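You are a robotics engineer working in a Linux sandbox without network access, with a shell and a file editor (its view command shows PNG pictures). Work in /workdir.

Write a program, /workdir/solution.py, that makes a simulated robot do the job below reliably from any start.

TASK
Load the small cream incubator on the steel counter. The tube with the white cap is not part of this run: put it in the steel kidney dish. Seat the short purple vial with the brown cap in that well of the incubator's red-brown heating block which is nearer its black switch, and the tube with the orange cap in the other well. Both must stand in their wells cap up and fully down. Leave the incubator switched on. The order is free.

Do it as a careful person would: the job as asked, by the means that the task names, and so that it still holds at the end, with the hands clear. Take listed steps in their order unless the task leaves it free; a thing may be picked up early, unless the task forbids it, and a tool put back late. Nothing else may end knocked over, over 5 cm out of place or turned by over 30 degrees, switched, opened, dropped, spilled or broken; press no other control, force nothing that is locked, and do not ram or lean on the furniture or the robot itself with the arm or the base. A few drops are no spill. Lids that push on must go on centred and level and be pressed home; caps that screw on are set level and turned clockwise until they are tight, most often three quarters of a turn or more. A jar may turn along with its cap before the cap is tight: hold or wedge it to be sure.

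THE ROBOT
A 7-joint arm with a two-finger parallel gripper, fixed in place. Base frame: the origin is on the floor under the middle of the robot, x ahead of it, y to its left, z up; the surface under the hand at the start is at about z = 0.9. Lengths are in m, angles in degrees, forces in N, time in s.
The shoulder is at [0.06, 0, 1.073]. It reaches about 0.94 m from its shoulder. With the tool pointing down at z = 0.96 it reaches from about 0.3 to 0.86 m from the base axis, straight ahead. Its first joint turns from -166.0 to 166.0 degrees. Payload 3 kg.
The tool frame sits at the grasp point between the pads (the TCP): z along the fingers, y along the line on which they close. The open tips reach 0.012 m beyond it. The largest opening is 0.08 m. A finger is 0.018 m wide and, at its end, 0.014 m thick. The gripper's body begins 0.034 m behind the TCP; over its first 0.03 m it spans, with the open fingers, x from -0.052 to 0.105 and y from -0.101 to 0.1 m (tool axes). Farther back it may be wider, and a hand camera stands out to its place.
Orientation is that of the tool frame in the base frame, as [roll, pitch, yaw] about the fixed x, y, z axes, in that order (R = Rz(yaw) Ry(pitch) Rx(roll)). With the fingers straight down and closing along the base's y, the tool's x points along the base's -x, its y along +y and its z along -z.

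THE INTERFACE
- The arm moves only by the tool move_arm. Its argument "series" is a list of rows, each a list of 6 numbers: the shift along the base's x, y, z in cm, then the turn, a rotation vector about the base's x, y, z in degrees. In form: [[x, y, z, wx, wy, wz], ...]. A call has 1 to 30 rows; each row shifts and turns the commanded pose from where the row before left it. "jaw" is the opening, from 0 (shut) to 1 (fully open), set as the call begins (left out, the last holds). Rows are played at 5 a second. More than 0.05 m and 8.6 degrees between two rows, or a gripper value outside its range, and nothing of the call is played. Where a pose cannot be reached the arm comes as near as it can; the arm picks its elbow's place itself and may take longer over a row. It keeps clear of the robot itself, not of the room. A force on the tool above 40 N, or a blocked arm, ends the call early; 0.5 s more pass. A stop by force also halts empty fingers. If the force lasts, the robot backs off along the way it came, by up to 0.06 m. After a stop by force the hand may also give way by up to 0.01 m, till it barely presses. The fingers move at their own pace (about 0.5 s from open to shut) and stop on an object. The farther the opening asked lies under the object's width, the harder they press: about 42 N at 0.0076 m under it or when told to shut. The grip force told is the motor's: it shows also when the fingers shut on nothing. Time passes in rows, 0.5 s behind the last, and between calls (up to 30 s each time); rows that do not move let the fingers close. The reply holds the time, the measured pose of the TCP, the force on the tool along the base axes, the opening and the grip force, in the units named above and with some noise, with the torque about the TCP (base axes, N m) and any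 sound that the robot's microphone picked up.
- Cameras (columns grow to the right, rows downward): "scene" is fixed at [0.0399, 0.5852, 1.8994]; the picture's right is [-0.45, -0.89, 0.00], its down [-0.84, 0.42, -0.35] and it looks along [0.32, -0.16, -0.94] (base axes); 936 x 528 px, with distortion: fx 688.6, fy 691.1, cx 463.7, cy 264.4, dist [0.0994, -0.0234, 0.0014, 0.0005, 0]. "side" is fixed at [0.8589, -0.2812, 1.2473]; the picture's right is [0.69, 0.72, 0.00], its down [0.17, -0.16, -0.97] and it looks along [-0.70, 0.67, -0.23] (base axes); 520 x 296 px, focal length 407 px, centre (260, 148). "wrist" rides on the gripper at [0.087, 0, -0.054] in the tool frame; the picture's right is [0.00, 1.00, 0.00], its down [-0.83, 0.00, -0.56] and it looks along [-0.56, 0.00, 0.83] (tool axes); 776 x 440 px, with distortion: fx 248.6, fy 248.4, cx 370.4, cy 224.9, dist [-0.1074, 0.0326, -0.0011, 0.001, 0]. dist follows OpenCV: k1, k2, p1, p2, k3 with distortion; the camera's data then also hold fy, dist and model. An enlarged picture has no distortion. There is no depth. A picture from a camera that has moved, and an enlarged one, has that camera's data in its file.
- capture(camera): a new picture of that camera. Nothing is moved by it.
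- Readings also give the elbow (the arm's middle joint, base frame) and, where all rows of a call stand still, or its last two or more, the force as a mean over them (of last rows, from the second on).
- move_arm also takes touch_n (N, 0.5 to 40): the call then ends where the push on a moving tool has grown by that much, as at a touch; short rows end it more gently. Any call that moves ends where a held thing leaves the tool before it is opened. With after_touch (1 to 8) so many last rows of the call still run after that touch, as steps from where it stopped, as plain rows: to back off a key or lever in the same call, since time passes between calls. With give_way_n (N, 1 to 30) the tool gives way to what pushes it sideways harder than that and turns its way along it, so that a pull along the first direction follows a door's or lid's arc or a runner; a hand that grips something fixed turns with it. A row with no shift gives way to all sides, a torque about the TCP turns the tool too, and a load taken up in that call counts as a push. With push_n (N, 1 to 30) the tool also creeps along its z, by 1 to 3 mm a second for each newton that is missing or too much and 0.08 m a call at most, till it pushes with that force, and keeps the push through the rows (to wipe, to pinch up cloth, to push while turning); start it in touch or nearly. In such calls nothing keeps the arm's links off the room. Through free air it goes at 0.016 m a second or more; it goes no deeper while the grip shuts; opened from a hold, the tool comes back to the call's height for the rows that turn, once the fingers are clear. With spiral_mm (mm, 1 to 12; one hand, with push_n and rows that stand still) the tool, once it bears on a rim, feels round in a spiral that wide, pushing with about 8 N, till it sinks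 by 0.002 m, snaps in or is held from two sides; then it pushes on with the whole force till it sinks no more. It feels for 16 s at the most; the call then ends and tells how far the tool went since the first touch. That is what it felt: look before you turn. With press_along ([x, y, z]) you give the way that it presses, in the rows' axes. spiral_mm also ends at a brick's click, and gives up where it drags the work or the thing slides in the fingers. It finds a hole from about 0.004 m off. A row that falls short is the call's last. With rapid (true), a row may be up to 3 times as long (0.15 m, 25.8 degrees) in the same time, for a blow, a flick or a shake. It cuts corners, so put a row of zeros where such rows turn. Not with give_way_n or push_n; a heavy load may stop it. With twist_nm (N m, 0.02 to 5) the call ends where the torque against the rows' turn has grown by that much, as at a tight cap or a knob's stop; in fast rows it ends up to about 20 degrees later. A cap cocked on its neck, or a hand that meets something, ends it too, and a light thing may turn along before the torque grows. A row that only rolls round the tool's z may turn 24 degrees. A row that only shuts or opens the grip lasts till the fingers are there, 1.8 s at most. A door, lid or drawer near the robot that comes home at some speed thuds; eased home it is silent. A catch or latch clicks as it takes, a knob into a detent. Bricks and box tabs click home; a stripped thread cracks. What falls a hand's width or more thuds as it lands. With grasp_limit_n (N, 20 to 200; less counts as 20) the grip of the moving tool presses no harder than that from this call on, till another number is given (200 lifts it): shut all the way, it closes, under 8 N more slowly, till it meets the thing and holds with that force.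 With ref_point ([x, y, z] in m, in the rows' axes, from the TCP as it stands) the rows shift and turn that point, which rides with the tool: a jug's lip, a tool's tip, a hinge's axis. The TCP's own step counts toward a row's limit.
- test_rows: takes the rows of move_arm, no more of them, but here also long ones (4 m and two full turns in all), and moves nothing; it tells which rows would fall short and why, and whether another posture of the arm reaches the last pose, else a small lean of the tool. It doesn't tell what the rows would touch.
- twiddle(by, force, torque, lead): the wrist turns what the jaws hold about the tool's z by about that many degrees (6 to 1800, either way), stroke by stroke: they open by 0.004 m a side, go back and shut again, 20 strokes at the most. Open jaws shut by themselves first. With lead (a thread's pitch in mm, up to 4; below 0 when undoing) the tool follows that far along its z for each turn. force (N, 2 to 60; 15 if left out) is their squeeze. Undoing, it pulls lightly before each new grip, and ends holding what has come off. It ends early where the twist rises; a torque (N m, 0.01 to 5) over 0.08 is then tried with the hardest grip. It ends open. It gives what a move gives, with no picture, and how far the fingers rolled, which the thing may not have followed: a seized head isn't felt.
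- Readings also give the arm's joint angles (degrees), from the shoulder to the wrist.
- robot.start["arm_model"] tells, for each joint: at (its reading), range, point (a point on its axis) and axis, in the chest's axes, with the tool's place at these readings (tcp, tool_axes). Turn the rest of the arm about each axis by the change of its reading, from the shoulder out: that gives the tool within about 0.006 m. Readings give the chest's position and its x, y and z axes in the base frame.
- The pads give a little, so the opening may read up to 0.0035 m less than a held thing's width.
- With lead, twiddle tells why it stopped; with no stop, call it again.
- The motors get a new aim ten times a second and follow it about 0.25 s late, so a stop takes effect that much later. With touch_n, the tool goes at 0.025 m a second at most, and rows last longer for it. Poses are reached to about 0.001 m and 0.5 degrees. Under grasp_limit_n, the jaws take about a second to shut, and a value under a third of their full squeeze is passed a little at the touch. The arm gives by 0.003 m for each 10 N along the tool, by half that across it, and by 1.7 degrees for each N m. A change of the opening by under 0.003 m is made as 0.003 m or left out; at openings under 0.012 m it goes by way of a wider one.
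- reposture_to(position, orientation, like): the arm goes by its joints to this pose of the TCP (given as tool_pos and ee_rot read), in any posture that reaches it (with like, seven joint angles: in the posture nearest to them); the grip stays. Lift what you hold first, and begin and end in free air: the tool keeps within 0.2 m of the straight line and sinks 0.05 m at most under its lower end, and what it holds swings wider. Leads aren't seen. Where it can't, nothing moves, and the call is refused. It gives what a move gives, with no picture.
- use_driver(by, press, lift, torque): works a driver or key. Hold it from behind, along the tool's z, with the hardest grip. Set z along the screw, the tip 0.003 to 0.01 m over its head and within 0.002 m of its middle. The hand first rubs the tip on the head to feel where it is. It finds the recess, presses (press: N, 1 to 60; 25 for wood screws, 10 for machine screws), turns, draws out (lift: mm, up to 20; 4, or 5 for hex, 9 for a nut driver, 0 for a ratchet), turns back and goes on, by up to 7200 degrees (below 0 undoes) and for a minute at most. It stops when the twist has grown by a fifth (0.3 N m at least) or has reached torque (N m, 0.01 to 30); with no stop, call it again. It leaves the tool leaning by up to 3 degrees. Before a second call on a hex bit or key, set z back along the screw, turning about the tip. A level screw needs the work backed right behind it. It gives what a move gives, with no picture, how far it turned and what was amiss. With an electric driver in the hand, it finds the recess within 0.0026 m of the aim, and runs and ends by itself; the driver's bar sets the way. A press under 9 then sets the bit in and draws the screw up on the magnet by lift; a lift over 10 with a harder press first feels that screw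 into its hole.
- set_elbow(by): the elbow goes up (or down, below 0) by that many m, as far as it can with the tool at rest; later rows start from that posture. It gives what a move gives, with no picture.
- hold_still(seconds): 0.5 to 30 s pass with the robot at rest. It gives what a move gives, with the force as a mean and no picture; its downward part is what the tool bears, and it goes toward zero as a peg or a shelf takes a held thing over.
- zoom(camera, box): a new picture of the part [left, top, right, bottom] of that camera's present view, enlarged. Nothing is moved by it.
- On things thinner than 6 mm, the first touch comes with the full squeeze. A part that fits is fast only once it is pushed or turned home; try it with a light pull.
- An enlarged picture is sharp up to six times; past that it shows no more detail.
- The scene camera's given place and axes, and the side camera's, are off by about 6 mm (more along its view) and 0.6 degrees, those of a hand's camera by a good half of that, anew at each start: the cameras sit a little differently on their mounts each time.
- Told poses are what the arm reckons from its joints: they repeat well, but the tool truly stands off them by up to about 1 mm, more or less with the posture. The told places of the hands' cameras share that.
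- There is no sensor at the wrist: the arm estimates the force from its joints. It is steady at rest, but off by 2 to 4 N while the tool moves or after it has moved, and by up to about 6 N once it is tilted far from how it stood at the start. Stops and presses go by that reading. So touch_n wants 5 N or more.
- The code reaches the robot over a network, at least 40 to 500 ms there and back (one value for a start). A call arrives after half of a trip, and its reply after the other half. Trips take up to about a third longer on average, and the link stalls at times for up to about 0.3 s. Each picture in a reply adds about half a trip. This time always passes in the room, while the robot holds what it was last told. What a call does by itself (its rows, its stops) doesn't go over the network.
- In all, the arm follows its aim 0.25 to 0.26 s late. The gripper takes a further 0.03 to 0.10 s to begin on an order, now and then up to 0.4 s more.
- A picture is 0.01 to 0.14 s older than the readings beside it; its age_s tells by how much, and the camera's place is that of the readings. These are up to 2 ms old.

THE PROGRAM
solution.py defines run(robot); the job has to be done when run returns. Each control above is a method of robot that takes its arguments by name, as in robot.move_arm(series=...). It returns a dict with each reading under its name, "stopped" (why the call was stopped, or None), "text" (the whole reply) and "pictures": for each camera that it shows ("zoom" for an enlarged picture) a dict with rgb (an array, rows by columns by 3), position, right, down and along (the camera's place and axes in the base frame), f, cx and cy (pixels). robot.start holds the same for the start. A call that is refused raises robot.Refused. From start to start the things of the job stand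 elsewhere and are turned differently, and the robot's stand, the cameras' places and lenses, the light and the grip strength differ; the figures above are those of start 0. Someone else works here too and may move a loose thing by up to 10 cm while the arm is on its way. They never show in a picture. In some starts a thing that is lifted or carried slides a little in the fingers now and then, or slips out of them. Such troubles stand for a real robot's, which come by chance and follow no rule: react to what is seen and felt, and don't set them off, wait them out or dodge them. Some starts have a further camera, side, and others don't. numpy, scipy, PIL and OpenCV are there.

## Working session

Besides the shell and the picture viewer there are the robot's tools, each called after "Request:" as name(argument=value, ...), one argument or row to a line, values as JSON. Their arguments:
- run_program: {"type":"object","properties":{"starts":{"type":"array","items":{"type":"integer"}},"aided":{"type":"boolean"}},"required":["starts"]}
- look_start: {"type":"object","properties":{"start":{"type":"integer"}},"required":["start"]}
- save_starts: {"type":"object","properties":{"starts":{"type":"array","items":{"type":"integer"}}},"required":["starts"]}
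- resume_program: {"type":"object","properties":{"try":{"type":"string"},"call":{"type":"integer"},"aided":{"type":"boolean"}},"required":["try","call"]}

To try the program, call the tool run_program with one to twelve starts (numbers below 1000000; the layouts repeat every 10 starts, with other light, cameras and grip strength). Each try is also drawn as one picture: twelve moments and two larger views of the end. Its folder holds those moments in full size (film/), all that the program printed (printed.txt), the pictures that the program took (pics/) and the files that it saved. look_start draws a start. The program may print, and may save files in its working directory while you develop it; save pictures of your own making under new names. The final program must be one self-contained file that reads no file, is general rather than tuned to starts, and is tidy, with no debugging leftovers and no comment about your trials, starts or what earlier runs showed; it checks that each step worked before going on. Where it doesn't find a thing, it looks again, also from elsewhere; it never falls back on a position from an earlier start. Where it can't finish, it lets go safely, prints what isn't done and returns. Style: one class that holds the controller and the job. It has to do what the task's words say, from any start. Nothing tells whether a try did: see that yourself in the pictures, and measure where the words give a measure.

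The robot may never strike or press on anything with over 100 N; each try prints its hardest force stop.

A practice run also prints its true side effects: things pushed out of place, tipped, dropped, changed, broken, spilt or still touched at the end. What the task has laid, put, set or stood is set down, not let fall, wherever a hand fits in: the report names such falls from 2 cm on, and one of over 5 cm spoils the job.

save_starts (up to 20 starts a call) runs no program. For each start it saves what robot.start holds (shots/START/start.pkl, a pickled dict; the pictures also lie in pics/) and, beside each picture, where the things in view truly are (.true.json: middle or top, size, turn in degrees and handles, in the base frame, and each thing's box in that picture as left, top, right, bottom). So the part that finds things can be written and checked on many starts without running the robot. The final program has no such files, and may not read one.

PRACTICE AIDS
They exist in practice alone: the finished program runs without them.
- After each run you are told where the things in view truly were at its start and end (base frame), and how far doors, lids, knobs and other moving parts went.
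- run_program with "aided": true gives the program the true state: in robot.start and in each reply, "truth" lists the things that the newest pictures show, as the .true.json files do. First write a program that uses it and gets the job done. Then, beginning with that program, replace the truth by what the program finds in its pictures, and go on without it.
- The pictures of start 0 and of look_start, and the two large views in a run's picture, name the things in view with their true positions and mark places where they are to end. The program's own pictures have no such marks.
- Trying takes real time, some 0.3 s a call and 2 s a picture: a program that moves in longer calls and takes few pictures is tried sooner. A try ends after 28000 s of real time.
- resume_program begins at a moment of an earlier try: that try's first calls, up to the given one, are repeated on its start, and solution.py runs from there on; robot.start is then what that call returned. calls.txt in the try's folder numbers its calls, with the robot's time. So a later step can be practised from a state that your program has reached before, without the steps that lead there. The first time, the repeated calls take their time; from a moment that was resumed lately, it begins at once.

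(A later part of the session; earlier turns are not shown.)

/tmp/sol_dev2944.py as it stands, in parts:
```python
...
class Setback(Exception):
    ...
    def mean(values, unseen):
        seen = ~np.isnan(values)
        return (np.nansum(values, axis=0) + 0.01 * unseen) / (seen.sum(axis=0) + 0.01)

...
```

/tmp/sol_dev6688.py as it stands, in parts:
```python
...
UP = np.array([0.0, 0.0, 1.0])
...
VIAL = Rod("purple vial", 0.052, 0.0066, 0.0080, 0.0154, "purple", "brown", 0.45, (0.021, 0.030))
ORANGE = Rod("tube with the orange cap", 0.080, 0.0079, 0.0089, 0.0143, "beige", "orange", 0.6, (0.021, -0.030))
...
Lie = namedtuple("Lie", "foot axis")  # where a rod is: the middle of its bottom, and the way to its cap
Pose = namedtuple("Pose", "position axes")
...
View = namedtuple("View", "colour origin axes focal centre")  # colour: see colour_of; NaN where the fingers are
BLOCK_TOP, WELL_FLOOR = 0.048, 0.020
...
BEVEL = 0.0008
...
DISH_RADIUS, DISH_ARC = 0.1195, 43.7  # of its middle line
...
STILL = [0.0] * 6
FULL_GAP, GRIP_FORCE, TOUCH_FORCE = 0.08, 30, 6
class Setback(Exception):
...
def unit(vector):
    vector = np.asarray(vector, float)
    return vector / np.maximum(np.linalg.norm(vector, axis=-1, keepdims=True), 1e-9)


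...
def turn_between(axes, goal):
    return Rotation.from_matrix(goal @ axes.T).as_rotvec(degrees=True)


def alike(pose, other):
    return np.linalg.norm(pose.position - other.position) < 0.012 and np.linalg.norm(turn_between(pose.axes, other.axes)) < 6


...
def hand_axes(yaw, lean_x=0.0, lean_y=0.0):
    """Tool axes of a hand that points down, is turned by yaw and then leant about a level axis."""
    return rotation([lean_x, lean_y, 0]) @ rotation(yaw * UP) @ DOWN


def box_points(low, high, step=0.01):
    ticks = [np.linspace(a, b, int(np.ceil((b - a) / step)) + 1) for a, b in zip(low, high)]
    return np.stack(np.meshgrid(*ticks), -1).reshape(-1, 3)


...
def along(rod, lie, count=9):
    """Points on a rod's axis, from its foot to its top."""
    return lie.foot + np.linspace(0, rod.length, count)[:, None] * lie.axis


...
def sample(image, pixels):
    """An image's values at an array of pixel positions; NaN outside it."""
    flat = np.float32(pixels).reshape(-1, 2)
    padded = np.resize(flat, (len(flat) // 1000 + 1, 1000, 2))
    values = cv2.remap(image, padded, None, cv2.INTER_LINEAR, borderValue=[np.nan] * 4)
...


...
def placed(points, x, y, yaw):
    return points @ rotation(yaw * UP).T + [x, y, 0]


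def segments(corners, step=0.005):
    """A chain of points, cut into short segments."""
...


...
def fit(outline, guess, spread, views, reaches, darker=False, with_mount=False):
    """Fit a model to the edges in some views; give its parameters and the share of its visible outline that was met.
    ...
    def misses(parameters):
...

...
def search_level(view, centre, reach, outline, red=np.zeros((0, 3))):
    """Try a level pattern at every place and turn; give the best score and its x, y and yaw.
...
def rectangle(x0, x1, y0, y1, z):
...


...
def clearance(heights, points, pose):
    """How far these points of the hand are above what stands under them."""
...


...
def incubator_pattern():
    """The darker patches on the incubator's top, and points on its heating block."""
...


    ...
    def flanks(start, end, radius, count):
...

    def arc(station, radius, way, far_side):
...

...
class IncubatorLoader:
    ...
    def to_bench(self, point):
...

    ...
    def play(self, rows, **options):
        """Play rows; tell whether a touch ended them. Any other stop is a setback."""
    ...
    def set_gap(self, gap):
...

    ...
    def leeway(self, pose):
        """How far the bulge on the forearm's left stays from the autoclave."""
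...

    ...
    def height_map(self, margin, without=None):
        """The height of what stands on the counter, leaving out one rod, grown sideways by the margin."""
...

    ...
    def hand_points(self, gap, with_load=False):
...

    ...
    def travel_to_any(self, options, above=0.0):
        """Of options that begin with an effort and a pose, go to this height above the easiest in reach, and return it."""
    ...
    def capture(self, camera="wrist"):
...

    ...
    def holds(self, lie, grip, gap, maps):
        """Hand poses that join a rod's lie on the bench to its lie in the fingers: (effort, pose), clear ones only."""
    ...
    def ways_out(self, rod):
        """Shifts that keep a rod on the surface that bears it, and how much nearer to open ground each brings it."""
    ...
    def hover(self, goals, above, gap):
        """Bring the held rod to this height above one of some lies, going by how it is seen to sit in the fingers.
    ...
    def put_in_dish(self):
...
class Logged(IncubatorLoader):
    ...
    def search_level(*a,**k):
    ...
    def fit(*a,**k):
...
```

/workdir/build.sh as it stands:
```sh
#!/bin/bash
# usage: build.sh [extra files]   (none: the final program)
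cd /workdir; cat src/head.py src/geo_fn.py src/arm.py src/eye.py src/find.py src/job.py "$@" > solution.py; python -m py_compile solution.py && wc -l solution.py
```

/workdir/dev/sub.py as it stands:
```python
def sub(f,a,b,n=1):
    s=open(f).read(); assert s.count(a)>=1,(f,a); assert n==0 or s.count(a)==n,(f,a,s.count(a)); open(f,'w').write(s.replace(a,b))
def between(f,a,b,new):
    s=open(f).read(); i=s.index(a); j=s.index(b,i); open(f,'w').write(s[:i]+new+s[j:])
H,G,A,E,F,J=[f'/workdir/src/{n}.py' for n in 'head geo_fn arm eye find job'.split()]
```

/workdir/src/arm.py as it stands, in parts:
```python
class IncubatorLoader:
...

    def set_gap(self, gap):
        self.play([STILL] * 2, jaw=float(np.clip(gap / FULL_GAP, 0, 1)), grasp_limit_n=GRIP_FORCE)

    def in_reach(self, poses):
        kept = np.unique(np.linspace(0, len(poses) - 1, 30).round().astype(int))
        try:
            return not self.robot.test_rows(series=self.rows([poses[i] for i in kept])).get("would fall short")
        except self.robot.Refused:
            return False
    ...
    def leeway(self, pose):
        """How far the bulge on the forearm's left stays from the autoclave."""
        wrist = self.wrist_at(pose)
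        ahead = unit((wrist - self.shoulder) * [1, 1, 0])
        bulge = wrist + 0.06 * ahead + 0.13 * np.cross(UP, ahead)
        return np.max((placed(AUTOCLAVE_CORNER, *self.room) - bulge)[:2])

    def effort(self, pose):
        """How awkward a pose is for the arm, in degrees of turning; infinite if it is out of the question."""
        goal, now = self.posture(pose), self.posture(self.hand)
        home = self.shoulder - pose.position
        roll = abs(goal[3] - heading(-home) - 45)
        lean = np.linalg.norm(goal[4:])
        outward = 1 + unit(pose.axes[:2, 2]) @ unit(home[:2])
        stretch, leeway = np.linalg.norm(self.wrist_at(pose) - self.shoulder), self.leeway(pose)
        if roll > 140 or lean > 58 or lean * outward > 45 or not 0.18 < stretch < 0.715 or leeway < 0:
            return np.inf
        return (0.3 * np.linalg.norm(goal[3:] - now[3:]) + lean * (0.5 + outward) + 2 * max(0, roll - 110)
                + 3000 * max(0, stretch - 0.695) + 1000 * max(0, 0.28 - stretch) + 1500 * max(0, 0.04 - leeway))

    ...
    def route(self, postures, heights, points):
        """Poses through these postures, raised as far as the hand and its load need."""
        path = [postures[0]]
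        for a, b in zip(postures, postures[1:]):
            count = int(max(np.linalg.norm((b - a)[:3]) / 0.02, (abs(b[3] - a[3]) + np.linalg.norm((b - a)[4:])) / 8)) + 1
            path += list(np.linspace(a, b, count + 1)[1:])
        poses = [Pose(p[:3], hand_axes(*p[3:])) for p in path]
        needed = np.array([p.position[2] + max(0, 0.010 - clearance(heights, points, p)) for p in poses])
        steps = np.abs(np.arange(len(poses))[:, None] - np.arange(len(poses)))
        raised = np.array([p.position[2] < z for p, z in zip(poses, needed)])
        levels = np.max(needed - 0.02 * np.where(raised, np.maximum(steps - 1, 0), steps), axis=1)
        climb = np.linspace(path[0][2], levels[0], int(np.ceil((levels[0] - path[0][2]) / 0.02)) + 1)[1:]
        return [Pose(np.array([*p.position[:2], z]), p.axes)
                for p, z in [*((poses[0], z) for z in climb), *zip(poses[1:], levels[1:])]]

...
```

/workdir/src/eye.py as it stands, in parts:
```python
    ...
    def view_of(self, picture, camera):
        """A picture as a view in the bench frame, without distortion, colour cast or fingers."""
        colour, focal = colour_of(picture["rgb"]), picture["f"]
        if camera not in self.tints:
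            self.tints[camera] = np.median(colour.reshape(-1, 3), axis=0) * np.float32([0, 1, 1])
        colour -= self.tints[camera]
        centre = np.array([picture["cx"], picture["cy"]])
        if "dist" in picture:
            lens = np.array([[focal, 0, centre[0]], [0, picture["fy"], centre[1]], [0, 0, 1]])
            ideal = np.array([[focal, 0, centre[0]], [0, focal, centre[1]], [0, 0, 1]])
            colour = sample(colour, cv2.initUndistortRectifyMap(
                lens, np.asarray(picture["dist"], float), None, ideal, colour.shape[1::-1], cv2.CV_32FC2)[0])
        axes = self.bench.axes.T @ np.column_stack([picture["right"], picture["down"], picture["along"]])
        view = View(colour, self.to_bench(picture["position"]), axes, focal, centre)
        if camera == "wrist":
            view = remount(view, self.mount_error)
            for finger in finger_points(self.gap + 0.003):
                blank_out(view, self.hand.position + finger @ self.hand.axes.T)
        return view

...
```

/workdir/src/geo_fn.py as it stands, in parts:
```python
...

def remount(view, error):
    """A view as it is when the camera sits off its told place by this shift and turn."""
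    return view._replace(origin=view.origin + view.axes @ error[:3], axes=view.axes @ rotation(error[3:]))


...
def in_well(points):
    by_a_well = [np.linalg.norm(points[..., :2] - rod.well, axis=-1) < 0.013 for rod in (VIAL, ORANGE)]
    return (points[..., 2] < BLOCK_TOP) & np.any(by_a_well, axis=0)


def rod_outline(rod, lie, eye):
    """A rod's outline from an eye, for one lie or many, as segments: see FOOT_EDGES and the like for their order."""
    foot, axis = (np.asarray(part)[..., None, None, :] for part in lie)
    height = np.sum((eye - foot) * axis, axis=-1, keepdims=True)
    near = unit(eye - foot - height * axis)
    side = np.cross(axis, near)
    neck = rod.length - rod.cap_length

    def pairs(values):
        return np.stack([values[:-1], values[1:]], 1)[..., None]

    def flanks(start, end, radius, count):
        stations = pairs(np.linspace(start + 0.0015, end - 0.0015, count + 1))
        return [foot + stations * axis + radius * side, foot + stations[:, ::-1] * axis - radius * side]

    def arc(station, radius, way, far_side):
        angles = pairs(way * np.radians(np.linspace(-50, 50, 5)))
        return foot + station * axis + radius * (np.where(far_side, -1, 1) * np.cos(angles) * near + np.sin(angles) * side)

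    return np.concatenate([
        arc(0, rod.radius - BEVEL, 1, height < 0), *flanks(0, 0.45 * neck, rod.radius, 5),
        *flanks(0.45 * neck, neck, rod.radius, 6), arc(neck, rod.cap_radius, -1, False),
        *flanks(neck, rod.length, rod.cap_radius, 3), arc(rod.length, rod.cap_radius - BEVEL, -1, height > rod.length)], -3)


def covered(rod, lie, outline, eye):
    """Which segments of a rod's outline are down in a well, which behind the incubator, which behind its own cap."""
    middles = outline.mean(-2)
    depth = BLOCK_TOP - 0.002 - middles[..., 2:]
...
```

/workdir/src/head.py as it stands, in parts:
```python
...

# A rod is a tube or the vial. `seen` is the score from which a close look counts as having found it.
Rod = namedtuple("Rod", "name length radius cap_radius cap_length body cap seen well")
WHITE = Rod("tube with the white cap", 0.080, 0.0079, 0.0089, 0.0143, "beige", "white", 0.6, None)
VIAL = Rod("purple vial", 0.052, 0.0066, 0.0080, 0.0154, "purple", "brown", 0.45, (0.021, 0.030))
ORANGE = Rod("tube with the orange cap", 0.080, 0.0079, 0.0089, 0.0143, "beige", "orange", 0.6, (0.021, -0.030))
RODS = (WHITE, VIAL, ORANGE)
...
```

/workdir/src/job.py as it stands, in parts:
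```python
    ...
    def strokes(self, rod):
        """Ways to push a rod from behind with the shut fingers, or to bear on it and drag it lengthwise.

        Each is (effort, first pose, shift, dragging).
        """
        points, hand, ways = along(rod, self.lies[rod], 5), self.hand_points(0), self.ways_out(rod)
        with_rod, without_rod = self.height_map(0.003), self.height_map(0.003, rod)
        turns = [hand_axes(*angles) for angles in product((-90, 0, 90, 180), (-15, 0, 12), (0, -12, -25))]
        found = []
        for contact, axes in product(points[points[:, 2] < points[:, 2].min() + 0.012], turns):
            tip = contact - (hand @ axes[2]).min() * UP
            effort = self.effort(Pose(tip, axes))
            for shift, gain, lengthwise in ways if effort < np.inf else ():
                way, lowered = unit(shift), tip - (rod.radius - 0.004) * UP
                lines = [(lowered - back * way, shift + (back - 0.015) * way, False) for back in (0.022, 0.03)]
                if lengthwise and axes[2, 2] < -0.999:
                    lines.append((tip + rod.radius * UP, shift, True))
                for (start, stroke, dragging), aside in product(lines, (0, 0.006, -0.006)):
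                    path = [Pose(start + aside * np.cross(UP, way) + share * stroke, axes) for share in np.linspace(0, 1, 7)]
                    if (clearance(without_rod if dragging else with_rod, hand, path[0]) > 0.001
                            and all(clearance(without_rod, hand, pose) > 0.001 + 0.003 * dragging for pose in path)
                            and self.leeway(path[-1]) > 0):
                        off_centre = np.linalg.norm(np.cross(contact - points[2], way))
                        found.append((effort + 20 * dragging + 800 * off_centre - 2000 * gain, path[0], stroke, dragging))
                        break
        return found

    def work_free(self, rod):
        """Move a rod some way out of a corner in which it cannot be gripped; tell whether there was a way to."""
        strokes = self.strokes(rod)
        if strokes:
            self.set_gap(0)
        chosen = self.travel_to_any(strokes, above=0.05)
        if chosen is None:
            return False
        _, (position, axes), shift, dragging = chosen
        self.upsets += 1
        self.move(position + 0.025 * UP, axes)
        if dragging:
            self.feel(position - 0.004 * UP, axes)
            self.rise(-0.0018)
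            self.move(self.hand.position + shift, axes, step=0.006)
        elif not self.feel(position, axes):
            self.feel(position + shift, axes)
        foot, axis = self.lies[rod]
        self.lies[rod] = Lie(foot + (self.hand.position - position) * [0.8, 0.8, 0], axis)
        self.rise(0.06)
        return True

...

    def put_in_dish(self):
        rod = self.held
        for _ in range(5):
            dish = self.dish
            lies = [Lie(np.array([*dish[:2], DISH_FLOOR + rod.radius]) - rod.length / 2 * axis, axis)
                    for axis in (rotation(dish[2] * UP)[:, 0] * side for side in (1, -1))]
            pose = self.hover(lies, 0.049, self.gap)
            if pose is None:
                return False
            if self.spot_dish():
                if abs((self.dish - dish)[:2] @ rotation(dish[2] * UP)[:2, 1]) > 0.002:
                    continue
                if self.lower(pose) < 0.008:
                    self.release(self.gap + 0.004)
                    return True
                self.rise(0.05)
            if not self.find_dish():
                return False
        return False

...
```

```bash
cd /workdir && awk -F'[][]' '$2>=111 && $2<=196' runs/022_start83/log.txt | grep -v -E "   pic|search|calib" | cut -c1-200; awk -F'[][]' '$2>=46 && $2<=54' runs/022_start84/log.txt | cut -c1-200
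```

```text
[111] 158.8 < display_lit True
[111] 158.8 > deliver spore test vial
[111] 158.8 > find spore test vial
[113] 163.1 move_arm 9 {} [-177.7  -56.7  171.7] [90  2 -4] gap 0.0 q [-8, -8, 31, 128, 6, 55, -70]  
[114] 165.5 move_arm 8 {} [-330.4  -96.7  165.1] [ 90   7 -13] gap 0.0 q [4, -45, 24, 161, 24, 49, -79]  
[115] 166.8 set_elbow 0 {'by': 0.3} [-330.4  -96.5  165.1] [ 90   7 -13] gap 0.0 q [9, -44, 20, 161, 19, 48, -76]  
[116] 166.8      match white 0.46 foot [-277, -60, 9] az -0 tilt 90 err [ 16.5 351.5  -3.4] t90 0.3s
[116] 166.8      match brown 0.76 foot [-293, -94, 0] az 120 tilt 0 err [ 0.5 -0.3  0. ] t0 0.2s
[116] 166.8      match orange 0.62 foot [-210, -60, 8] az -180 tilt 90 err [ 0.4 -0.2  0.5] t90 0.2s
[116] 166.8 < find True
[116] 166.8 > pick spore test vial
[118] 170.2 move_arm 4 {} [-292.8  -93.   101.6] [90  0  0] gap 0.0 q [3, -22, 24, 151, 11, 50, -72]  
[119] 171.2 set_elbow 0 {'by': 0.3} [-293.1  -93.1  101.5] [90  0  0] gap 0.0 q [3, -23, 24, 152, 11, 49, -72]  
[121] 172.9 move_arm 2 {'jaw': 0.45} [-293.   -93.1  101.1] [90  0  0] gap 0.0359 q [3, -22, 24, 152, 11, 49, -72]  
[121] 172.9 > spot spore test vial
[122] 172.9      match brown 0.69 foot [-294, -94, 0] az -130 tilt 0 err [-0.  -1.1  0.1] t0 0.2s
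[122] 172.9 < spot True
[123] 174.5 move_arm 1 {} [-293.6  -94.3  100.9] [90 -1  0] gap 0.0359 q [3, -22, 24, 152, 11, 50, -72]  
[124] 177.5 move_arm 3 {'touch_n': 8} [-294.7  -93.8   46.3] [90 -1  0] gap 0.0359 q [2, -16, 26, 155, 9, 40, -70]  
[125] 178.5 move_arm 2 {'jaw': 0.0} [-295.2  -94.    47. ] [90 -1  0] gap 0.0152 q [2, -16, 25, 155, 10, 40, -71] stopped in row 1: the force on the tool passed its limit at  
[126] 180.1 move_arm 4 {} [-295.   -93.4  107.5] [90 -1  0] gap 0.0152 q [4, -23, 23, 151, 11, 51, -72]  
[127] 181.1 set_elbow 0 {'by': 0.3} [-294.7  -93.4  107.2] [90 -1  0] gap 0.0152 q [4, -23, 23, 151, 11, 51, -72]  
[127] 181.1 > deliver spore test vial
[127] 181.1 > track_incubator
[129] 183.9 move_arm 8 {} [-154.6  -41.5  144.8] [90  0  0] gap 0.0152 q [0, 1, 24, 121, -1, 57, -65]  
[130] 186.3 move_arm 8 {} [-14.9  10.9 181.6] [90  0  0] gap 0.0152 q [7, 28, 23, 79, -11, 75, -60]  
[131] 186.3 < track_incubator True
[131] 186.3 > find spore test vial
[133] 190.3 move_arm 9 {} [-177.   -56.5  170.7] [90  2 -4] gap 0.0152 q [0, -7, 23, 128, 4, 56, -68]  
[134] 192.2 move_arm 8 {} [-274.7  -82.2  167.6] [ 90   5 -10] gap 0.0 q [4, -30, 22, 150, 16, 47, -75] stopped in row 6: the held thing left the tool; the commande 
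[135] 193.4 move_arm 2 {} [-274.8  -82.4  200.2] [ 90   5 -10] gap 0.0 q [4, -32, 21, 147, 15, 53, -75]  
[136] 194.7 set_elbow 0 {'by': 0.3} [-274.7  -82.3  199.9] [ 90   5 -10] gap 0.0 q [16, -30, 10, 147, 7, 52, -69]  
[136] 194.7 > deliver spore test vial
[136] 194.7 > track_incubator
[138] 197.2 move_arm 7 {} [-144.3  -36.2  191.4] [90  3 -5] gap 0.0 q [14, -2, 11, 120, 1, 57, -66]  
[139] 199.5 move_arm 7 {} [-14.8  10.2 182.8] [90  0  0] gap 0.0 q [16, 27, 11, 80, -5, 74, -63]  
[140] 199.5 < track_incubator True
[140] 199.5 > find spore test vial
[142] 203.4 move_arm 9 {} [-177.3  -55.3  170.9] [90  2 -4] gap 0.0 q [13, -7, 11, 128, 2, 55, -67]  
[143] 206.0 move_arm 8 {} [-329.5  -97.1  165.4] [ 90   7 -13] gap 0.0 q [19, -42, 10, 161, 9, 46, -68]  
[144] 207.1 set_elbow 0 {'by': 0.3} [-329.5  -97.2  165.4] [ 90   6 -13] gap 0.0 q [19, -42, 10, 161, 9, 46, -68]  
[145] 207.1      match white 0.48 foot [-277, -60, 9] az 0 tilt 90 err [ 16.2 351.9  -3.5] t90 0.3s
[145] 207.1      match brown 0.95 foot [-227, -75, 7] az -127 tilt 90 err [-0.2  0.6  0. ] t90 0.2s
[145] 207.1      match orange 0.83 foot [-210, -60, 8] az 180 tilt 90 err [ 0.1 -0.   0.3] t90 0.3s
[145] 207.1 < find True
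[145] 207.1 > pick spore test vial
[147] 211.1 move_arm 7 {} [-253.9 -108.7   67.2] [53  0  0] gap 0.0 q [5, -12, 18, 149, 5, 43, -34]  
[149] 212.8 move_arm 2 {'jaw': 0.45} [-254.3 -109.1   67.6] [53  0  0] gap 0.0359 q [5, -12, 18, 149, 5, 43, -34]  
[149] 212.8 > spot spore test vial
[150] 212.8      match brown 0.97 foot [-227, -75, 7] az -128 tilt 90 err [-0.2  0.2 -0. ] t90 0.2s
[150] 212.8 < spot True
[151] 214.4 move_arm 1 {} [-254.  -110.7   67.8] [53  0  0] gap 0.0359 q [5, -12, 17, 149, 6, 43, -35]  
[152] 217.4 move_arm 3 {'touch_n': 8} [-254.2 -110.6   12.4] [52  0  0] gap 0.0359 q [4, -4, 18, 151, 3, 34, -32]  
[153] 218.8 move_arm 2 {'jaw': 0.0} [-254.3 -110.6   12.4] [52  0  0] gap 0.014 q [4, -5, 18, 151, 2, 33, -32]  
[154] 219.9 move_arm 2 {} [-254.7 -110.5   31.8] [52  0  0] gap 0.014 q [5, -8, 18, 150, 4, 37, -33]  
[154] 219.9 < pick True
[154] 219.9 > see_grip spore test vial
[155] 219.9      match brown 0.64 foot [-227, -74, 26] az -128 tilt 91 err [ 0.9  1.1 -1.3] t90 0.3s
[155] 219.9 < see_grip None
[155] 219.9 > put_in_well
[155] 219.9 < put_in_well False
[155] 219.9 > set_aside
[157] 224.0 move_arm 8 {} [-2.39e+02 -1.00e-01  5.47e+01] [0 0 1] gap 0.014 q [7, 0, 26, 137, 1, 43, 32]  
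[158] 224.0 > see_grip spore test vial
[159] 224.0      match brown 0.58 foot [-194, 1, 48] az -179 tilt 90 err [ 1.2  0.2 -1.1] t89 0.3s
[159] 224.0 < see_grip None
[160] 226.0 move_arm 1 {} [-239.2   -0.5   54.6] [0 0 1] gap 0.014 q [7, 1, 26, 137, 0, 44, 33]  
[161] 230.9 move_arm 20 {'touch_n': 6} [-239.2   -0.4   12.4] [0 0 1] gap 0.014 q [8, 6, 25, 138, -4, 37, 36] stopped in row 20: the force on the tool changed by as much  
[162] 232.2 move_arm 2 {'jaw': 0.375} [-239.1   -0.5   12.6] [0 0 1] gap 0.03 q [8, 6, 25, 138, -4, 38, 36]  
[163] 233.6 move_arm 3 {} [-239.6   -0.6   66.7] [0 0 1] gap 0.03 q [8, -1, 26, 136, 1, 46, 33]  
[163] 233.6 < set_aside None
[163] 233.6 < deliver None
[163] 233.6 > deliver spore test vial
[163] 233.6 > track_incubator
[165] 236.1 move_arm 7 {} [-115.6   -6.   125.3] [0 0 1] gap 0.03 q [5, 12, 22, 111, -5, 59, 30]  
[166] 238.3 move_arm 7 {} [  5.   -9.2 182.9] [0 0 0] gap 0.03 q [8, 30, 19, 76, -10, 76, 27]  
[167] 238.3 < track_incubator True
[167] 238.3 > find spore test vial
[169] 242.0 move_arm 7 {} [-126.9  -16.5  173.4] [ 0  4 -7] gap 0.03 q [4, 2, 22, 118, 0, 52, 26]  
[170] 244.0 move_arm 6 {} [-239.7  -21.1  166. ] [  0   8 -13] gap 0.03 q [9, -19, 22, 143, 12, 40, 23]  
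[171] 245.0 set_elbow 0 {'by': 0.3} [-239.7  -21.3  166.7] [  0   8 -13] gap 0.03 q [9, -19, 22, 143, 12, 40, 23]  
[172] 245.0      match white 0.58 foot [-277, -60, 8] az -0 tilt 90 err [ 16.  352.2  -3.6] t90 0.3s
[172] 245.0      match brown 0.99 foot [-195, -1, 7] az 180 tilt 90 err [ 0.2  0.  -0. ] t90 0.2s
[172] 245.0      match orange 0.92 foot [-210, -60, 8] az -180 tilt 90 err [0.  0.2 0.2] t90 0.3s
[172] 245.0 < find True
[172] 245.0 > pick spore test vial
[174] 248.8 move_arm 7 {} [-239.3  -15.8  141.2] [ 47   6 -21] gap 0.03 q [14, -18, 19, 149, -1, 27, -13]  
[175] 251.2 move_arm 7 {} [-240.8  -10.2  117.3] [ 94   4 -30] gap 0.03 q [11, -16, 21, 153, -26, 16, -37]  
[176] 253.3 move_arm 7 {} [-240.1   -4.9   91.5] [140   2 -38] gap 0.03 q [-3, -12, 33, 151, -63, 12, -49]  
[177] 255.3 move_arm 6 {} [-240.3   -1.1   69.4] [180   0 -45] gap 0.03 q [-5, -8, 37, 148, -91, 19, -61]  
[179] 256.9 move_arm 2 {'jaw': 0.45} [-240.4   -1.2   69.4] [180   0 -45] gap 0.0359 q [-5, -8, 37, 148, -91, 19, -61]  
[179] 256.9 > spot spore test vial
[180] 256.9      match brown 1.00 foot [-195, -1, 7] az 180 tilt 90 err [ 0.5  0.3 -0. ] t90 0.2s
[180] 256.9 < spot True
[181] 258.6 move_arm 1 {} [-241.2   -0.4   69.5] [180   0 -45] gap 0.0359 q [-5, -8, 37, 148, -92, 19, -61]  
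[182] 261.5 move_arm 3 {'touch_n': 8} [-240.    -0.4   16.3] [180   0 -45] gap 0.0359 q [-4, 3, 38, 146, -106, 26, -47]  
[183] 262.9 move_arm 2 {'jaw': 0.0} [-240.    -0.5   15.8] [180   0 -45] gap 0.014 q [-4, 3, 38, 146, -106, 26, -47]  
[184] 264.1 move_arm 2 {} [-240.2   -0.6   35.4] [180   0 -45] gap 0.014 q [-4, -1, 38, 146, -102, 23, -51]  
[184] 264.1 < pick True
[184] 264.1 > see_grip spore test vial
[185] 264.1      match brown 0.83 foot [-194, -1, 25] az 180 tilt 90 err [ 0.9  0.3 -2.9] t90 0.3s
[185] 264.1 < see_grip None
[185] 264.1 > put_in_well
[187] 267.1 move_arm 8 {} [-219.4   -8.3   44.4] [148   0 -37] gap 0.0 q [-6, 0, 35, 145, -83, 17, -42] stopped in row 6: the held thing left the tool; the commande 
[188] 268.7 move_arm 4 {} [-219.4   -8.3  104.5] [148   0 -37] gap 0.0 q [-2, -11, 31, 148, -55, 15, -66]  
[188] 268.7 > deliver spore test vial
[188] 268.7 > track_incubator
[190] 271.0 move_arm 6 {} [-118.2   -3.3  146.6] [149   0 -17] gap 0.0 q [6, 3, 22, 123, -14, 40, -111]  
[191] 272.8 move_arm 5 {} [-32.8   1.3 182.8] [150   0   0] gap 0.0 q [6, 24, 22, 86, -8, 72, -121]  
[192] 272.8 < track_incubator True
[192] 272.8 > find spore test vial
[194] 276.2 move_arm 6 {} [-144.3  -10.6  173.8] [117   4  -7] gap 0.0 q [6, -1, 21, 121, 1, 51, -90]  
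[195] 277.9 move_arm 5 {} [-236.7  -17.2  164.6] [ 90   8 -13] gap 0.0 q [8, -19, 23, 143, 11, 40, -67]  
[196] 279.0 set_elbow 0 {'by': 0.3} [-236.4  -17.3  164.9] [ 90   8 -13] gap 0.0 q [8, -18, 23, 143, 11, 40, -67]  
[46] 56.2 move_arm 7 {} [ 16.4   4.3 115.5] [90  0  0] gap 0.036 q [14, 27, 24, 91, -12, 64, -50]  
[47] 56.2 > spot counterweight tube
[48] 56.2    pic p012 zoom spot counterweight tube
[48] 56.2      match white 0.40 foot [2, -19, 56] az 90 tilt 90 err [42.8 46.3  0.2] t90 0.2s
[48] 56.2 < spot False
[49] 58.2 move_arm 4 {} [ 15.6   4.6 176.1] [90  0  0] gap 0.036 q [14, 25, 24, 86, -10, 71, -51]  
[49] 58.2 > deliver counterweight tube
[49] 58.2 > track_incubator
[51] 59.5 move_arm 2 {} [-14.9  11.6 182. ] [90  0  0] gap 0.036 q [14, 21, 25, 91, -10, 70, -48]  
[52] 59.5    pic p013 zoom track_incubator
[52] 59.5      search 1.75 [-0.001  0.     0.   ]
[52] 59.5      calib 0.45 [-4.000e-04  2.000e-04  0.000e+00  9.936e-01]
[52] 59.5 < track_incubator False
[52] 59.5 > find counterweight tube
[54] 61.4 move_arm 2 {} [-17.3  -3.4 213.6] [ 90   8 -12] gap 0.036 q [10, 9, 26, 107, -5, 51, -52]  
```

```bash
cd /workdir/dev && cat > e11.py <<'EOF'
from sub import *
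sub(A,'''    def set_gap(self, gap):
        self.play([STILL] * 2, jaw=float(np.clip(gap / FULL_GAP, 0, 1)), grasp_limit_n=GRIP_FORCE)
''','''    def set_gap(self, gap):
        """Open or shut the fingers. A force stop halts them on the way, so the order is then given again."""
        for _ in range(3):
            self.reading = self.robot.move_arm(series=[STILL] * 2, jaw=float(np.clip(gap / FULL_GAP, 0, 1)),
                                               grasp_limit_n=GRIP_FORCE)
            if not self.reading["stopped"]:
                break
''')
sub(A,"max(0, 0.010 - clearance(heights, points, p))","max(0, 0.008 - clearance(heights, points, p))")
sub(J,"pose = self.hover(lies, 0.049, self.gap)","pose = self.hover(lies, 0.046, self.gap)")
EOF
python e11.py; cd ..; grep -n "slipped\|left the tool" runs/022_*/log.txt runs/016_*/log.txt | sed -E 's/gap.*//' | cut -c1-150; for r in runs/022_start87 runs/022_start88; do grep -E "match (brown|orange) 0.[6-9]|left the tool|< pick|set_aside|put_in_well" $r/log.txt | cut -c1-110 | awk '{k=$1} /left the tool|move_arm/ {print; n=1; next} n&&/match/ {print "     "$0; n=0}'; done
```

```text
runs/022_start83/log.txt:204:[134] 192.2 move_arm 8 {} [-274.7  -82.2  167.6] [ 90   5 -10] 
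runs/022_start83/log.txt:291:[187] 267.1 move_arm 8 {} [-219.4   -8.3   44.4] [148   0 -37] 
runs/022_start87/log.txt:175:[109] 142.5 move_arm 6 {} [-93.6  33.1 105.3] [100   0   0] 
runs/022_start87/log.txt:270:[166] 215.4 move_arm 8 {} [-169.2  -46.5   63.5] [ 88   0 -15] 
runs/022_start87/log.txt:353:[215] 276.0 move_arm 8 {} [-136.9  -18.2   53.8] [116   0 -25] 
runs/022_start88/log.txt:161:[101] 141.0 move_arm 2 {} [-276.    66.2   65.7] [90  0  0] 
runs/016_start42/log.txt:158:[95] 125.2 move_arm 2 {} [-271.6 -172.2   66. ] [90  0  0] 
[109] 142.5 move_arm 6 {} [-93.6  33.1 105.3] [100   0   0] gap 0.0 q [11, 17, 26, 108, -8, 57, -60] stopped i
     [116] 149.2      match brown 0.87 foot [-98, 34, 0] az 31 tilt 0 err [ 0.4 -0.5  0. ] t0 0.3s
[166] 215.4 move_arm 8 {} [-169.2  -46.5   63.5] [ 88   0 -15] gap 0.0 q [29, -2, 4, 142, -18, 28, -40] stoppe
     [175] 224.9      match orange 0.81 foot [-229, -92, 9] az 111 tilt 90 err [1.3 0.3 0.4] t90 0.2s
[215] 276.0 move_arm 8 {} [-136.9  -18.2   53.8] [116   0 -25] gap 0.0 q [13, 6, 20, 137, -42, 22, -47] stoppe
     [222] 283.4      match orange 0.86 foot [-91, -18, 8] az 137 tilt 90 err [0.7 0.4 0.4] t90 0.2s
[101] 141.0 move_arm 2 {} [-276.    66.2   65.7] [90  0  0] gap 0.0 q [24, 1, 26, 135, -1, 45, -40] stopped in
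     [111] 154.2      match brown 0.86 foot [-276, 66, 0] az 168 tilt 0 err [-0.1  0.2 -0.1] t0 0.2s
```

```bash
cd /workdir && ./build.sh && awk 'length>120 {print FILENAME":"FNR": "length}' src/*.py; python -m pyflakes solution.py 2>&1 | head; python -m pycodestyle --max-line-length=120 solution.py 2>&1 | head; for f in src/*.py; do echo "--- $f"; tail -c 120 $f | cat -A | tail -4; done
```

```text
1316 solution.py
src/arm.py:152: 127
src/arm.py:160: 122
src/arm.py:202: 123
src/arm.py:203: 130
src/eye.py:34: 123
src/eye.py:50: 122
src/find.py:13: 124
src/find.py:56: 121
src/find.py:98: 124
src/geo_fn.py:61: 123
src/geo_fn.py:91: 125
src/geo_fn.py:126: 138
src/geo_fn.py:182: 126
src/geo_fn.py:203: 123
src/geo_fn.py:236: 123
src/geo_fn.py:241: 124
src/geo_fn.py:281: 124
src/geo_fn.py:299: 123
src/head.py:103: 125
src/job.py:133: 125
src/job.py:138: 122
src/job.py:171: 132
src/job.py:215: 121
python3.13: No module named pyflakes
python3.13: No module named pycodestyle
--- src/arm.py
_in_bench(self, grip):$
        return Lie(self.hand.position + self.hand.axes @ grip.foot, self.hand.axes @ grip.axis)$
$
--- src/eye.py
 for pose in poses if clearance(heights, points, pose) > -0.03]$
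        return self.travel_to_any(options) is not None$
$
--- src/find.py
.., 0], nan=9)$
        return np.mean(cv2.morphologyEx(brightness, cv2.MORPH_BLACKHAT, np.ones((9, 9))) > 0.25) > 0.02$
$
--- src/geo_fn.py
her_lie):$
    return np.linalg.norm(along(rod, lie, 17)[:, None] - along(other, other_lie, 17), axis=-1).min() < 0.009$
$
--- src/head.py
on(skew * down) @ axis$
    return Lie((0.012 * down[2] + 0.009 * abs(down[0]) - 0.0065) * down - station * axis, axis)$
$
--- src/job.py
$
$
def run(robot):$
    IncubatorLoader(robot).run()$
```

```bash
cd /workdir && awk 'length>120 {print FILENAME":"FNR": "$0}' src/*.py; python - <<'EOF'
import ast,collections
t=ast.parse(open('/workdir/solution.py').read())
used=collections.Counter()
for n in ast.walk(t):
    if isinstance(n,ast.Name) and isinstance(n.ctx,ast.Load): used[n.id]+=1
    if isinstance(n,ast.Attribute) and isinstance(n.ctx,ast.Load): used[n.attr]+=1
for n in ast.walk(t):
    if isinstance(n,ast.FunctionDef):
        if not used[n.name]: print('unused def',n.name)
        loads={m.id for m in ast.walk(n) if isinstance(m,ast.Name) and isinstance(m.ctx,ast.Load)}
        for m in ast.walk(n):
            if isinstance(m,ast.Name) and isinstance(m.ctx,ast.Store) and m.id not in loads and m.id!='_': print('unused local',n.name,m.id)
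        for a in n.args.args:
            if a.arg not in loads and a.arg not in('self','_view'): print('unused arg',n.name,a.arg)
for n in t.body:
    if isinstance(n,ast.Assign):
        for m in ast.walk(n):
            if isinstance(m,ast.Name) and isinstance(m.ctx,ast.Store) and not used[m.id]: print('unused const',m.id)
EOF
```

```text
src/arm.py:152:             ring = self.held.cap_radius * np.array([[0, 1, 0], [0, -1, 0], *np.cross(self.grip.axis, [[0, 1, 0], [0, -1, 0]])])
src/arm.py:160:             count = int(max(np.linalg.norm((b - a)[:3]) / 0.02, (abs(b[3] - a[3]) + np.linalg.norm((b - a)[4:])) / 8)) + 1
src/arm.py:202:         """Of options that begin with an effort and a pose, go to this height above the easiest in reach, and return it."""
src/arm.py:203:         options = [option for option in options if option[0] < np.inf and sum(alike(option[1], pose) for pose in self.misses) < 2]
src/eye.py:34:         seen = (as_at_start - picture["position"]) @ np.column_stack([picture["right"], picture["down"], picture["along"]])
src/eye.py:50:         """Aim the wrist camera at a point, past the fingers and at a slant within these bounds; tell whether it could."""
src/find.py:13:                 score, place = search_level(self.capture(camera), np.array([0.2, 0, BLOCK_TOP]), 0.85, *incubator_pattern())
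src/find.py:56:         (x, y, _, yaw), met = fit(display_outline, [x, y, 0, (yaw + 180) % 360 - 180], [0.003, 0.003, 0.0001, 3], [view],
src/find.py:98:         outlines += [rectangle(x - 0.002, x + 0.002, y - 0.002, y + 0.002, WELL_FLOOR) for x, y in (VIAL.well, ORANGE.well)]
src/geo_fn.py:61:     sides = [sample(view.colour, base[:, None] + (offsets + side * width)[..., None, None] * normal[:, None, None]).mean(2)
src/geo_fn.py:91:         slopes = np.column_stack([100 * (misses(parameters + 0.01 * step) - misses(parameters)) for step in np.diag(spread)])
src/geo_fn.py:126:     weights = np.vstack([unit(np.cross(UP, outline[:, 1] - outline[:, 0])) / len(outline), np.tile(UP, (len(red), 1)) / max(len(red), 1)])
src/geo_fn.py:182:     chain = np.vstack([(DISH_RADIUS + half_width) * arc, end, (DISH_RADIUS - half_width) * arc[::-1], end[::-1] * [-1, 1, 1]])
src/geo_fn.py:203:     return np.vstack([segments(rectangle(*patch)) for patch in patches]), box_points((0.036, -0.064, 0), (0.064, 0.064, 0))
src/geo_fn.py:236:         return foot + station * axis + radius * (np.where(far_side, -1, 1) * np.cos(angles) * near + np.sin(angles) * side)
src/geo_fn.py:241:         *flanks(neck, rod.length, rod.cap_radius, 3), arc(rod.length, rod.cap_radius - BEVEL, -1, height > rod.length)], -3)
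src/geo_fn.py:281:     axis = turns.apply(np.broadcast_to(lies.axis, steps[..., 3:].shape).reshape(-1, 3).copy()).reshape(steps[..., 3:].shape)
src/geo_fn.py:299:     seeds, spreads, odds = Lie(lies.foot[chosen, None], lies.axis[chosen, None]), spreads[chosen, None], odds[chosen, None]
src/head.py:103:     return np.linalg.norm(pose.position - other.position) < 0.012 and np.linalg.norm(turn_between(pose.axes, other.axes)) < 6
src/job.py:133:                     path = [Pose(start + aside * np.cross(UP, way) + share * stroke, axes) for share in np.linspace(0, 1, 7)]
src/job.py:138:                         found.append((effort + 20 * dragging + 800 * off_centre - 2000 * gain, path[0], stroke, dragging))
src/job.py:171:             chosen = self.travel_to_any([(*hold, goal) for goal in goals for hold in self.holds(goal, self.grip, gap, maps)], above)
src/job.py:215:         for count, (forward, sideways) in enumerate([(0, 0), (0, 0), (3, 0), (-3, 0), (0, 3), (0, -3), (6, 0), (-6, 0)]):
unused def __init__
```

```bash
cd /workdir/dev && cat > e12.py <<'EOF'
from sub import *
sub(A,'''            ring = self.held.cap_radius * np.array([[0, 1, 0], [0, -1, 0], *np.cross(self.grip.axis, [[0, 1, 0], [0, -1, 0]])])
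''','''            sides = np.array([[0, 1, 0], [0, -1, 0]])
            ring = self.held.cap_radius * np.vstack([sides, np.cross(self.grip.axis, sides)])
''')
sub(A,'''            count = int(max(np.linalg.norm((b - a)[:3]) / 0.02, (abs(b[3] - a[3]) + np.linalg.norm((b - a)[4:])) / 8)) + 1
''','''            way = b - a
            count = int(max(np.linalg.norm(way[:3]) / 0.02, (abs(way[3]) + np.linalg.norm(way[4:])) / 8)) + 1
''')
sub(A,'''        """Of options that begin with an effort and a pose, go to this height above the easiest in reach, and return it."""
        options = [option for option in options if option[0] < np.inf and sum(alike(option[1], pose) for pose in self.misses) < 2]
''','''        """Go to this height above the easiest option in reach, and return it. An option is (effort, pose, ...)."""
        options = [option for option in options
                   if option[0] < np.inf and sum(alike(option[1], pose) for pose in self.misses) < 2]
''')
sub(A,"bulge = wrist + 0.06 * ahead + 0.13 * np.cross(UP, ahead)","bulge = wrist + 0.04 * ahead + 0.128 * np.cross(UP, ahead)")
sub(A,"1500 * max(0, 0.04 - leeway))","1500 * max(0, 0.05 - leeway))")
sub(E,'''        seen = (as_at_start - picture["position"]) @ np.column_stack([picture["right"], picture["down"], picture["along"]])
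''','''        seen = (as_at_start - picture["position"]) @ camera_axes(picture)
''')
sub(E,'''        axes = self.bench.axes.T @ np.column_stack([picture["right"], picture["down"], picture["along"]])
        view = View(colour, self.to_bench(picture["position"]), axes, focal, centre)
''','''        view = View(colour, self.to_bench(picture["position"]), self.bench.axes.T @ camera_axes(picture), focal, centre)
''')
sub(G,'''def remount(view, error):''','''def camera_axes(picture):
    return np.column_stack([picture["right"], picture["down"], picture["along"]])


def remount(view, error):''')
sub(E,'''"""Aim the wrist camera at a point, past the fingers and at a slant within these bounds; tell whether it could."""''','''"""Aim the wrist camera past the fingers at a point, with a slant in these bounds; tell whether it could."""''')
sub(F,'''                score, place = search_level(self.capture(camera), np.array([0.2, 0, BLOCK_TOP]), 0.85, *incubator_pattern())
''','''                view = self.capture(camera)
                score, place = search_level(view, np.array([0.2, 0, BLOCK_TOP]), 0.85, *incubator_pattern())
''')
sub(F,'''        (x, y, _, yaw), met = fit(display_outline, [x, y, 0, (yaw + 180) % 360 - 180], [0.003, 0.003, 0.0001, 3], [view],
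                                  (0.006, 0.004, 0.003, 0.002, 0.001, 0.001), darker=True)
''','''        (x, y, _, yaw), met = fit(display_outline, [x, y, 0, (yaw + 180) % 360 - 180], [0.003, 0.003, 0.0001, 3],
                                  [view], (0.006, 0.004, 0.003, 0.002, 0.001, 0.001), darker=True)
''')
sub(F,'''        outlines += [rectangle(x - 0.002, x + 0.002, y - 0.002, y + 0.002, WELL_FLOOR) for x, y in (VIAL.well, ORANGE.well)]
''','''        outlines += [placed(rectangle(-0.002, 0.002, -0.002, 0.002, WELL_FLOOR), *well, 0) for well in WELLS]
''')
sub(G,'''for rod in (VIAL, ORANGE)]
    return (points[..., 2] < BLOCK_TOP)''','''for well in WELLS]
    return (points[..., 2] < BLOCK_TOP)''')
sub(G,"points[..., :2] - rod.well, axis=-1) < 0.013","points[..., :2] - well, axis=-1) < 0.013")
sub(H,'''# A rod is a tube or the vial. `seen` is the score from which a close look counts as having found it.
''','''WELLS = (0.021, 0.030), (0.021, -0.030)  # the one nearer the switch comes first

# A rod is a tube or the vial. `seen` is the score from which a close look counts as having found it.
''')
sub(H,'''0.45, (0.021, 0.030))''','''0.45, WELLS[0])''')
sub(H,'''0.6, (0.021, -0.030))''','''0.6, WELLS[1])''')
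sub(G,'''    sides = [sample(view.colour, base[:, None] + (offsets + side * width)[..., None, None] * normal[:, None, None]).mean(2)
             for side in (1, -1)]
    step = sides[0] - sides[1]
''','''    ahead, behind = (base[:, None] + (offsets + side)[..., None, None] * normal[:, None, None]
                     for side in (width, -width))
    step = (sample(view.colour, ahead) - sample(view.colour, behind)).mean(2)
''')
sub(G,'''        slopes = np.column_stack([100 * (misses(parameters + 0.01 * step) - misses(parameters)) for step in np.diag(spread)])
''','''        slopes = 100 * (np.array([misses(parameters + 0.01 * step) for step in np.diag(spread)]) - misses(parameters)).T
''')
sub(G,'''    weights = np.vstack([unit(np.cross(UP, outline[:, 1] - outline[:, 0])) / len(outline), np.tile(UP, (len(red), 1)) / max(len(red), 1)])
''','''    weights = np.vstack([unit(np.cross(UP, outline[:, 1] - outline[:, 0])) / len(outline),
                         np.tile(UP, (len(red), 1)) / max(len(red), 1)])
''')
sub(G,'''    chain = np.vstack([(DISH_RADIUS + half_width) * arc, end, (DISH_RADIUS - half_width) * arc[::-1], end[::-1] * [-1, 1, 1]])
''','''    chain = np.vstack([(DISH_RADIUS + half_width) * arc, end,
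                       (DISH_RADIUS - half_width) * arc[::-1], end[::-1] * [-1, 1, 1]])
''')
sub(G,'''    return np.vstack([segments(rectangle(*patch)) for patch in patches]), box_points((0.036, -0.064, 0), (0.064, 0.064, 0))
''','''    block = box_points((0.036, -0.064, 0), (0.064, 0.064, 0))
    return np.vstack([segments(rectangle(*patch)) for patch in patches]), block
''')
sub(G,'''        return foot + station * axis + radius * (np.where(far_side, -1, 1) * np.cos(angles) * near + np.sin(angles) * side)
''','''        outward = np.where(far_side, -1, 1) * np.cos(angles) * near + np.sin(angles) * side
        return foot + station * axis + radius * outward
''')
sub(G,'''        arc(0, rod.radius - BEVEL, 1, height < 0), *flanks(0, 0.45 * neck, rod.radius, 5),
        *flanks(0.45 * neck, neck, rod.radius, 6), arc(neck, rod.cap_radius, -1, False),
        *flanks(neck, rod.length, rod.cap_radius, 3), arc(rod.length, rod.cap_radius - BEVEL, -1, height > rod.length)], -3)
''','''        arc(0, rod.radius - BEVEL, 1, height < 0),
        *flanks(0, 0.45 * neck, rod.radius, 5),
        *flanks(0.45 * neck, neck, rod.radius, 6),
        arc(neck, rod.cap_radius, -1, False),
        *flanks(neck, rod.length, rod.cap_radius, 3),
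        arc(rod.length, rod.cap_radius - BEVEL, -1, height > rod.length),
    ], -3)
''')
sub(G,'''    axis = turns.apply(np.broadcast_to(lies.axis, steps[..., 3:].shape).reshape(-1, 3).copy()).reshape(steps[..., 3:].shape)
''','''    shape = steps[..., 3:].shape
    axis = turns.apply(np.broadcast_to(lies.axis, shape).reshape(-1, 3).copy()).reshape(shape)
''')
sub(G,'''    seeds, spreads, odds = Lie(lies.foot[chosen, None], lies.axis[chosen, None]), spreads[chosen, None], odds[chosen, None]
''','''    seeds = Lie(lies.foot[chosen, None], lies.axis[chosen, None])
    spreads, odds = spreads[chosen, None], odds[chosen, None]
''')
sub(H,'''    return np.linalg.norm(pose.position - other.position) < 0.012 and np.linalg.norm(turn_between(pose.axes, other.axes)) < 6
''','''    return (np.linalg.norm(pose.position - other.position) < 0.012
            and np.linalg.norm(turn_between(pose.axes, other.axes)) < 6)
''')
between(J,'''        points, hand, ways = along(rod, self.lies[rod], 5), self.hand_points(0)''','''    def work_free''','''        points, hand, ways = along(rod, self.lies[rod], 5), self.hand_points(0), self.ways_out(rod)
        with_rod, without_rod = self.height_map(0.003), self.height_map(0.003, rod)

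        def is_clear(start, stroke, axes, dragging):
            path = [Pose(start + share * stroke, axes) for share in np.linspace(0, 1, 7)]
            return ((dragging or clearance(with_rod, hand, path[0]) > 0.001)
                    and all(clearance(without_rod, hand, pose) > 0.001 + 0.003 * dragging for pose in path)
                    and self.leeway(path[-1]) > 0)

        turns = [hand_axes(*angles) for angles in product((-90, 0, 90, 180), (-15, 0, 12), (0, -12, -25))]
        found = []
        for contact, axes in product(points[points[:, 2] < points[:, 2].min() + 0.012], turns):
            tip = contact - (hand @ axes[2]).min() * UP
            effort = self.effort(Pose(tip, axes))
            for shift, gain, lengthwise in ways if effort < np.inf else ():
                way, lowered = unit(shift), tip - (rod.radius - 0.004) * UP
                cost = effort + 800 * np.linalg.norm(np.cross(contact - points[2], way)) - 2000 * gain
                lines = [(lowered - back * way, shift + (back - 0.015) * way, False) for back in (0.022, 0.03)]
                if lengthwise and axes[2, 2] < -0.999:
                    lines.append((tip + rod.radius * UP, shift, True))
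                for (start, stroke, dragging), aside in product(lines, np.outer((0, 0.006, -0.006), np.cross(UP, way))):
                    if is_clear(start + aside, stroke, axes, dragging):
                        found.append((cost + 20 * dragging, Pose(start + aside, axes), stroke, dragging))
                        break
        return found

''')
sub(J,'''            chosen = self.travel_to_any([(*hold, goal) for goal in goals for hold in self.holds(goal, self.grip, gap, maps)], above)
''','''            options = [(*hold, goal) for goal in goals for hold in self.holds(goal, self.grip, gap, maps)]
            chosen = self.travel_to_any(options, above)
''')
sub(J,'''        rod = self.held
        for count, (forward, sideways) in enumerate([(0, 0), (0, 0), (3, 0), (-3, 0), (0, 3), (0, -3), (6, 0), (-6, 0)]):
''','''        """Lower the held rod to the floor of its well. If it meets the rim, look again, then feel about."""
        rod, nudges = self.held, [(0, 0), (0, 0), (3, 0), (-3, 0), (0, 3), (0, -3), (6, 0), (-6, 0)]
        for count, (forward, sideways) in enumerate(nudges):
''')
sub(J,'''    def put_in_dish(self):
''','''    def put_in_dish(self):
        """Lay the held rod along the floor of the dish, which is looked at once more from right above."""
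''')
EOF
python e12.py && cd .. && ./build.sh && awk 'length>120 {print FILENAME":"FNR": "$0}' src/*.py; cd dev; python t8.py 022_start86 40
```

```text
1343 solution.py
[-0.6  -0.32  0.17]
Counter({('orange', 'across'): 61, ('brown', 'across'): 31, ('white', 'slant'): 17, ('brown', 'none'): 9, ('orange', 'push'): 8, ('white', 'none'): 7, ('brown', 'push'): 6, ('orange', 'slant'): 6, ('white', 'across'): 5, ('orange', 'none'): 5, ('white', 'push'): 3, ('brown', 'slant'): 2}) 1.4692630767822266
```

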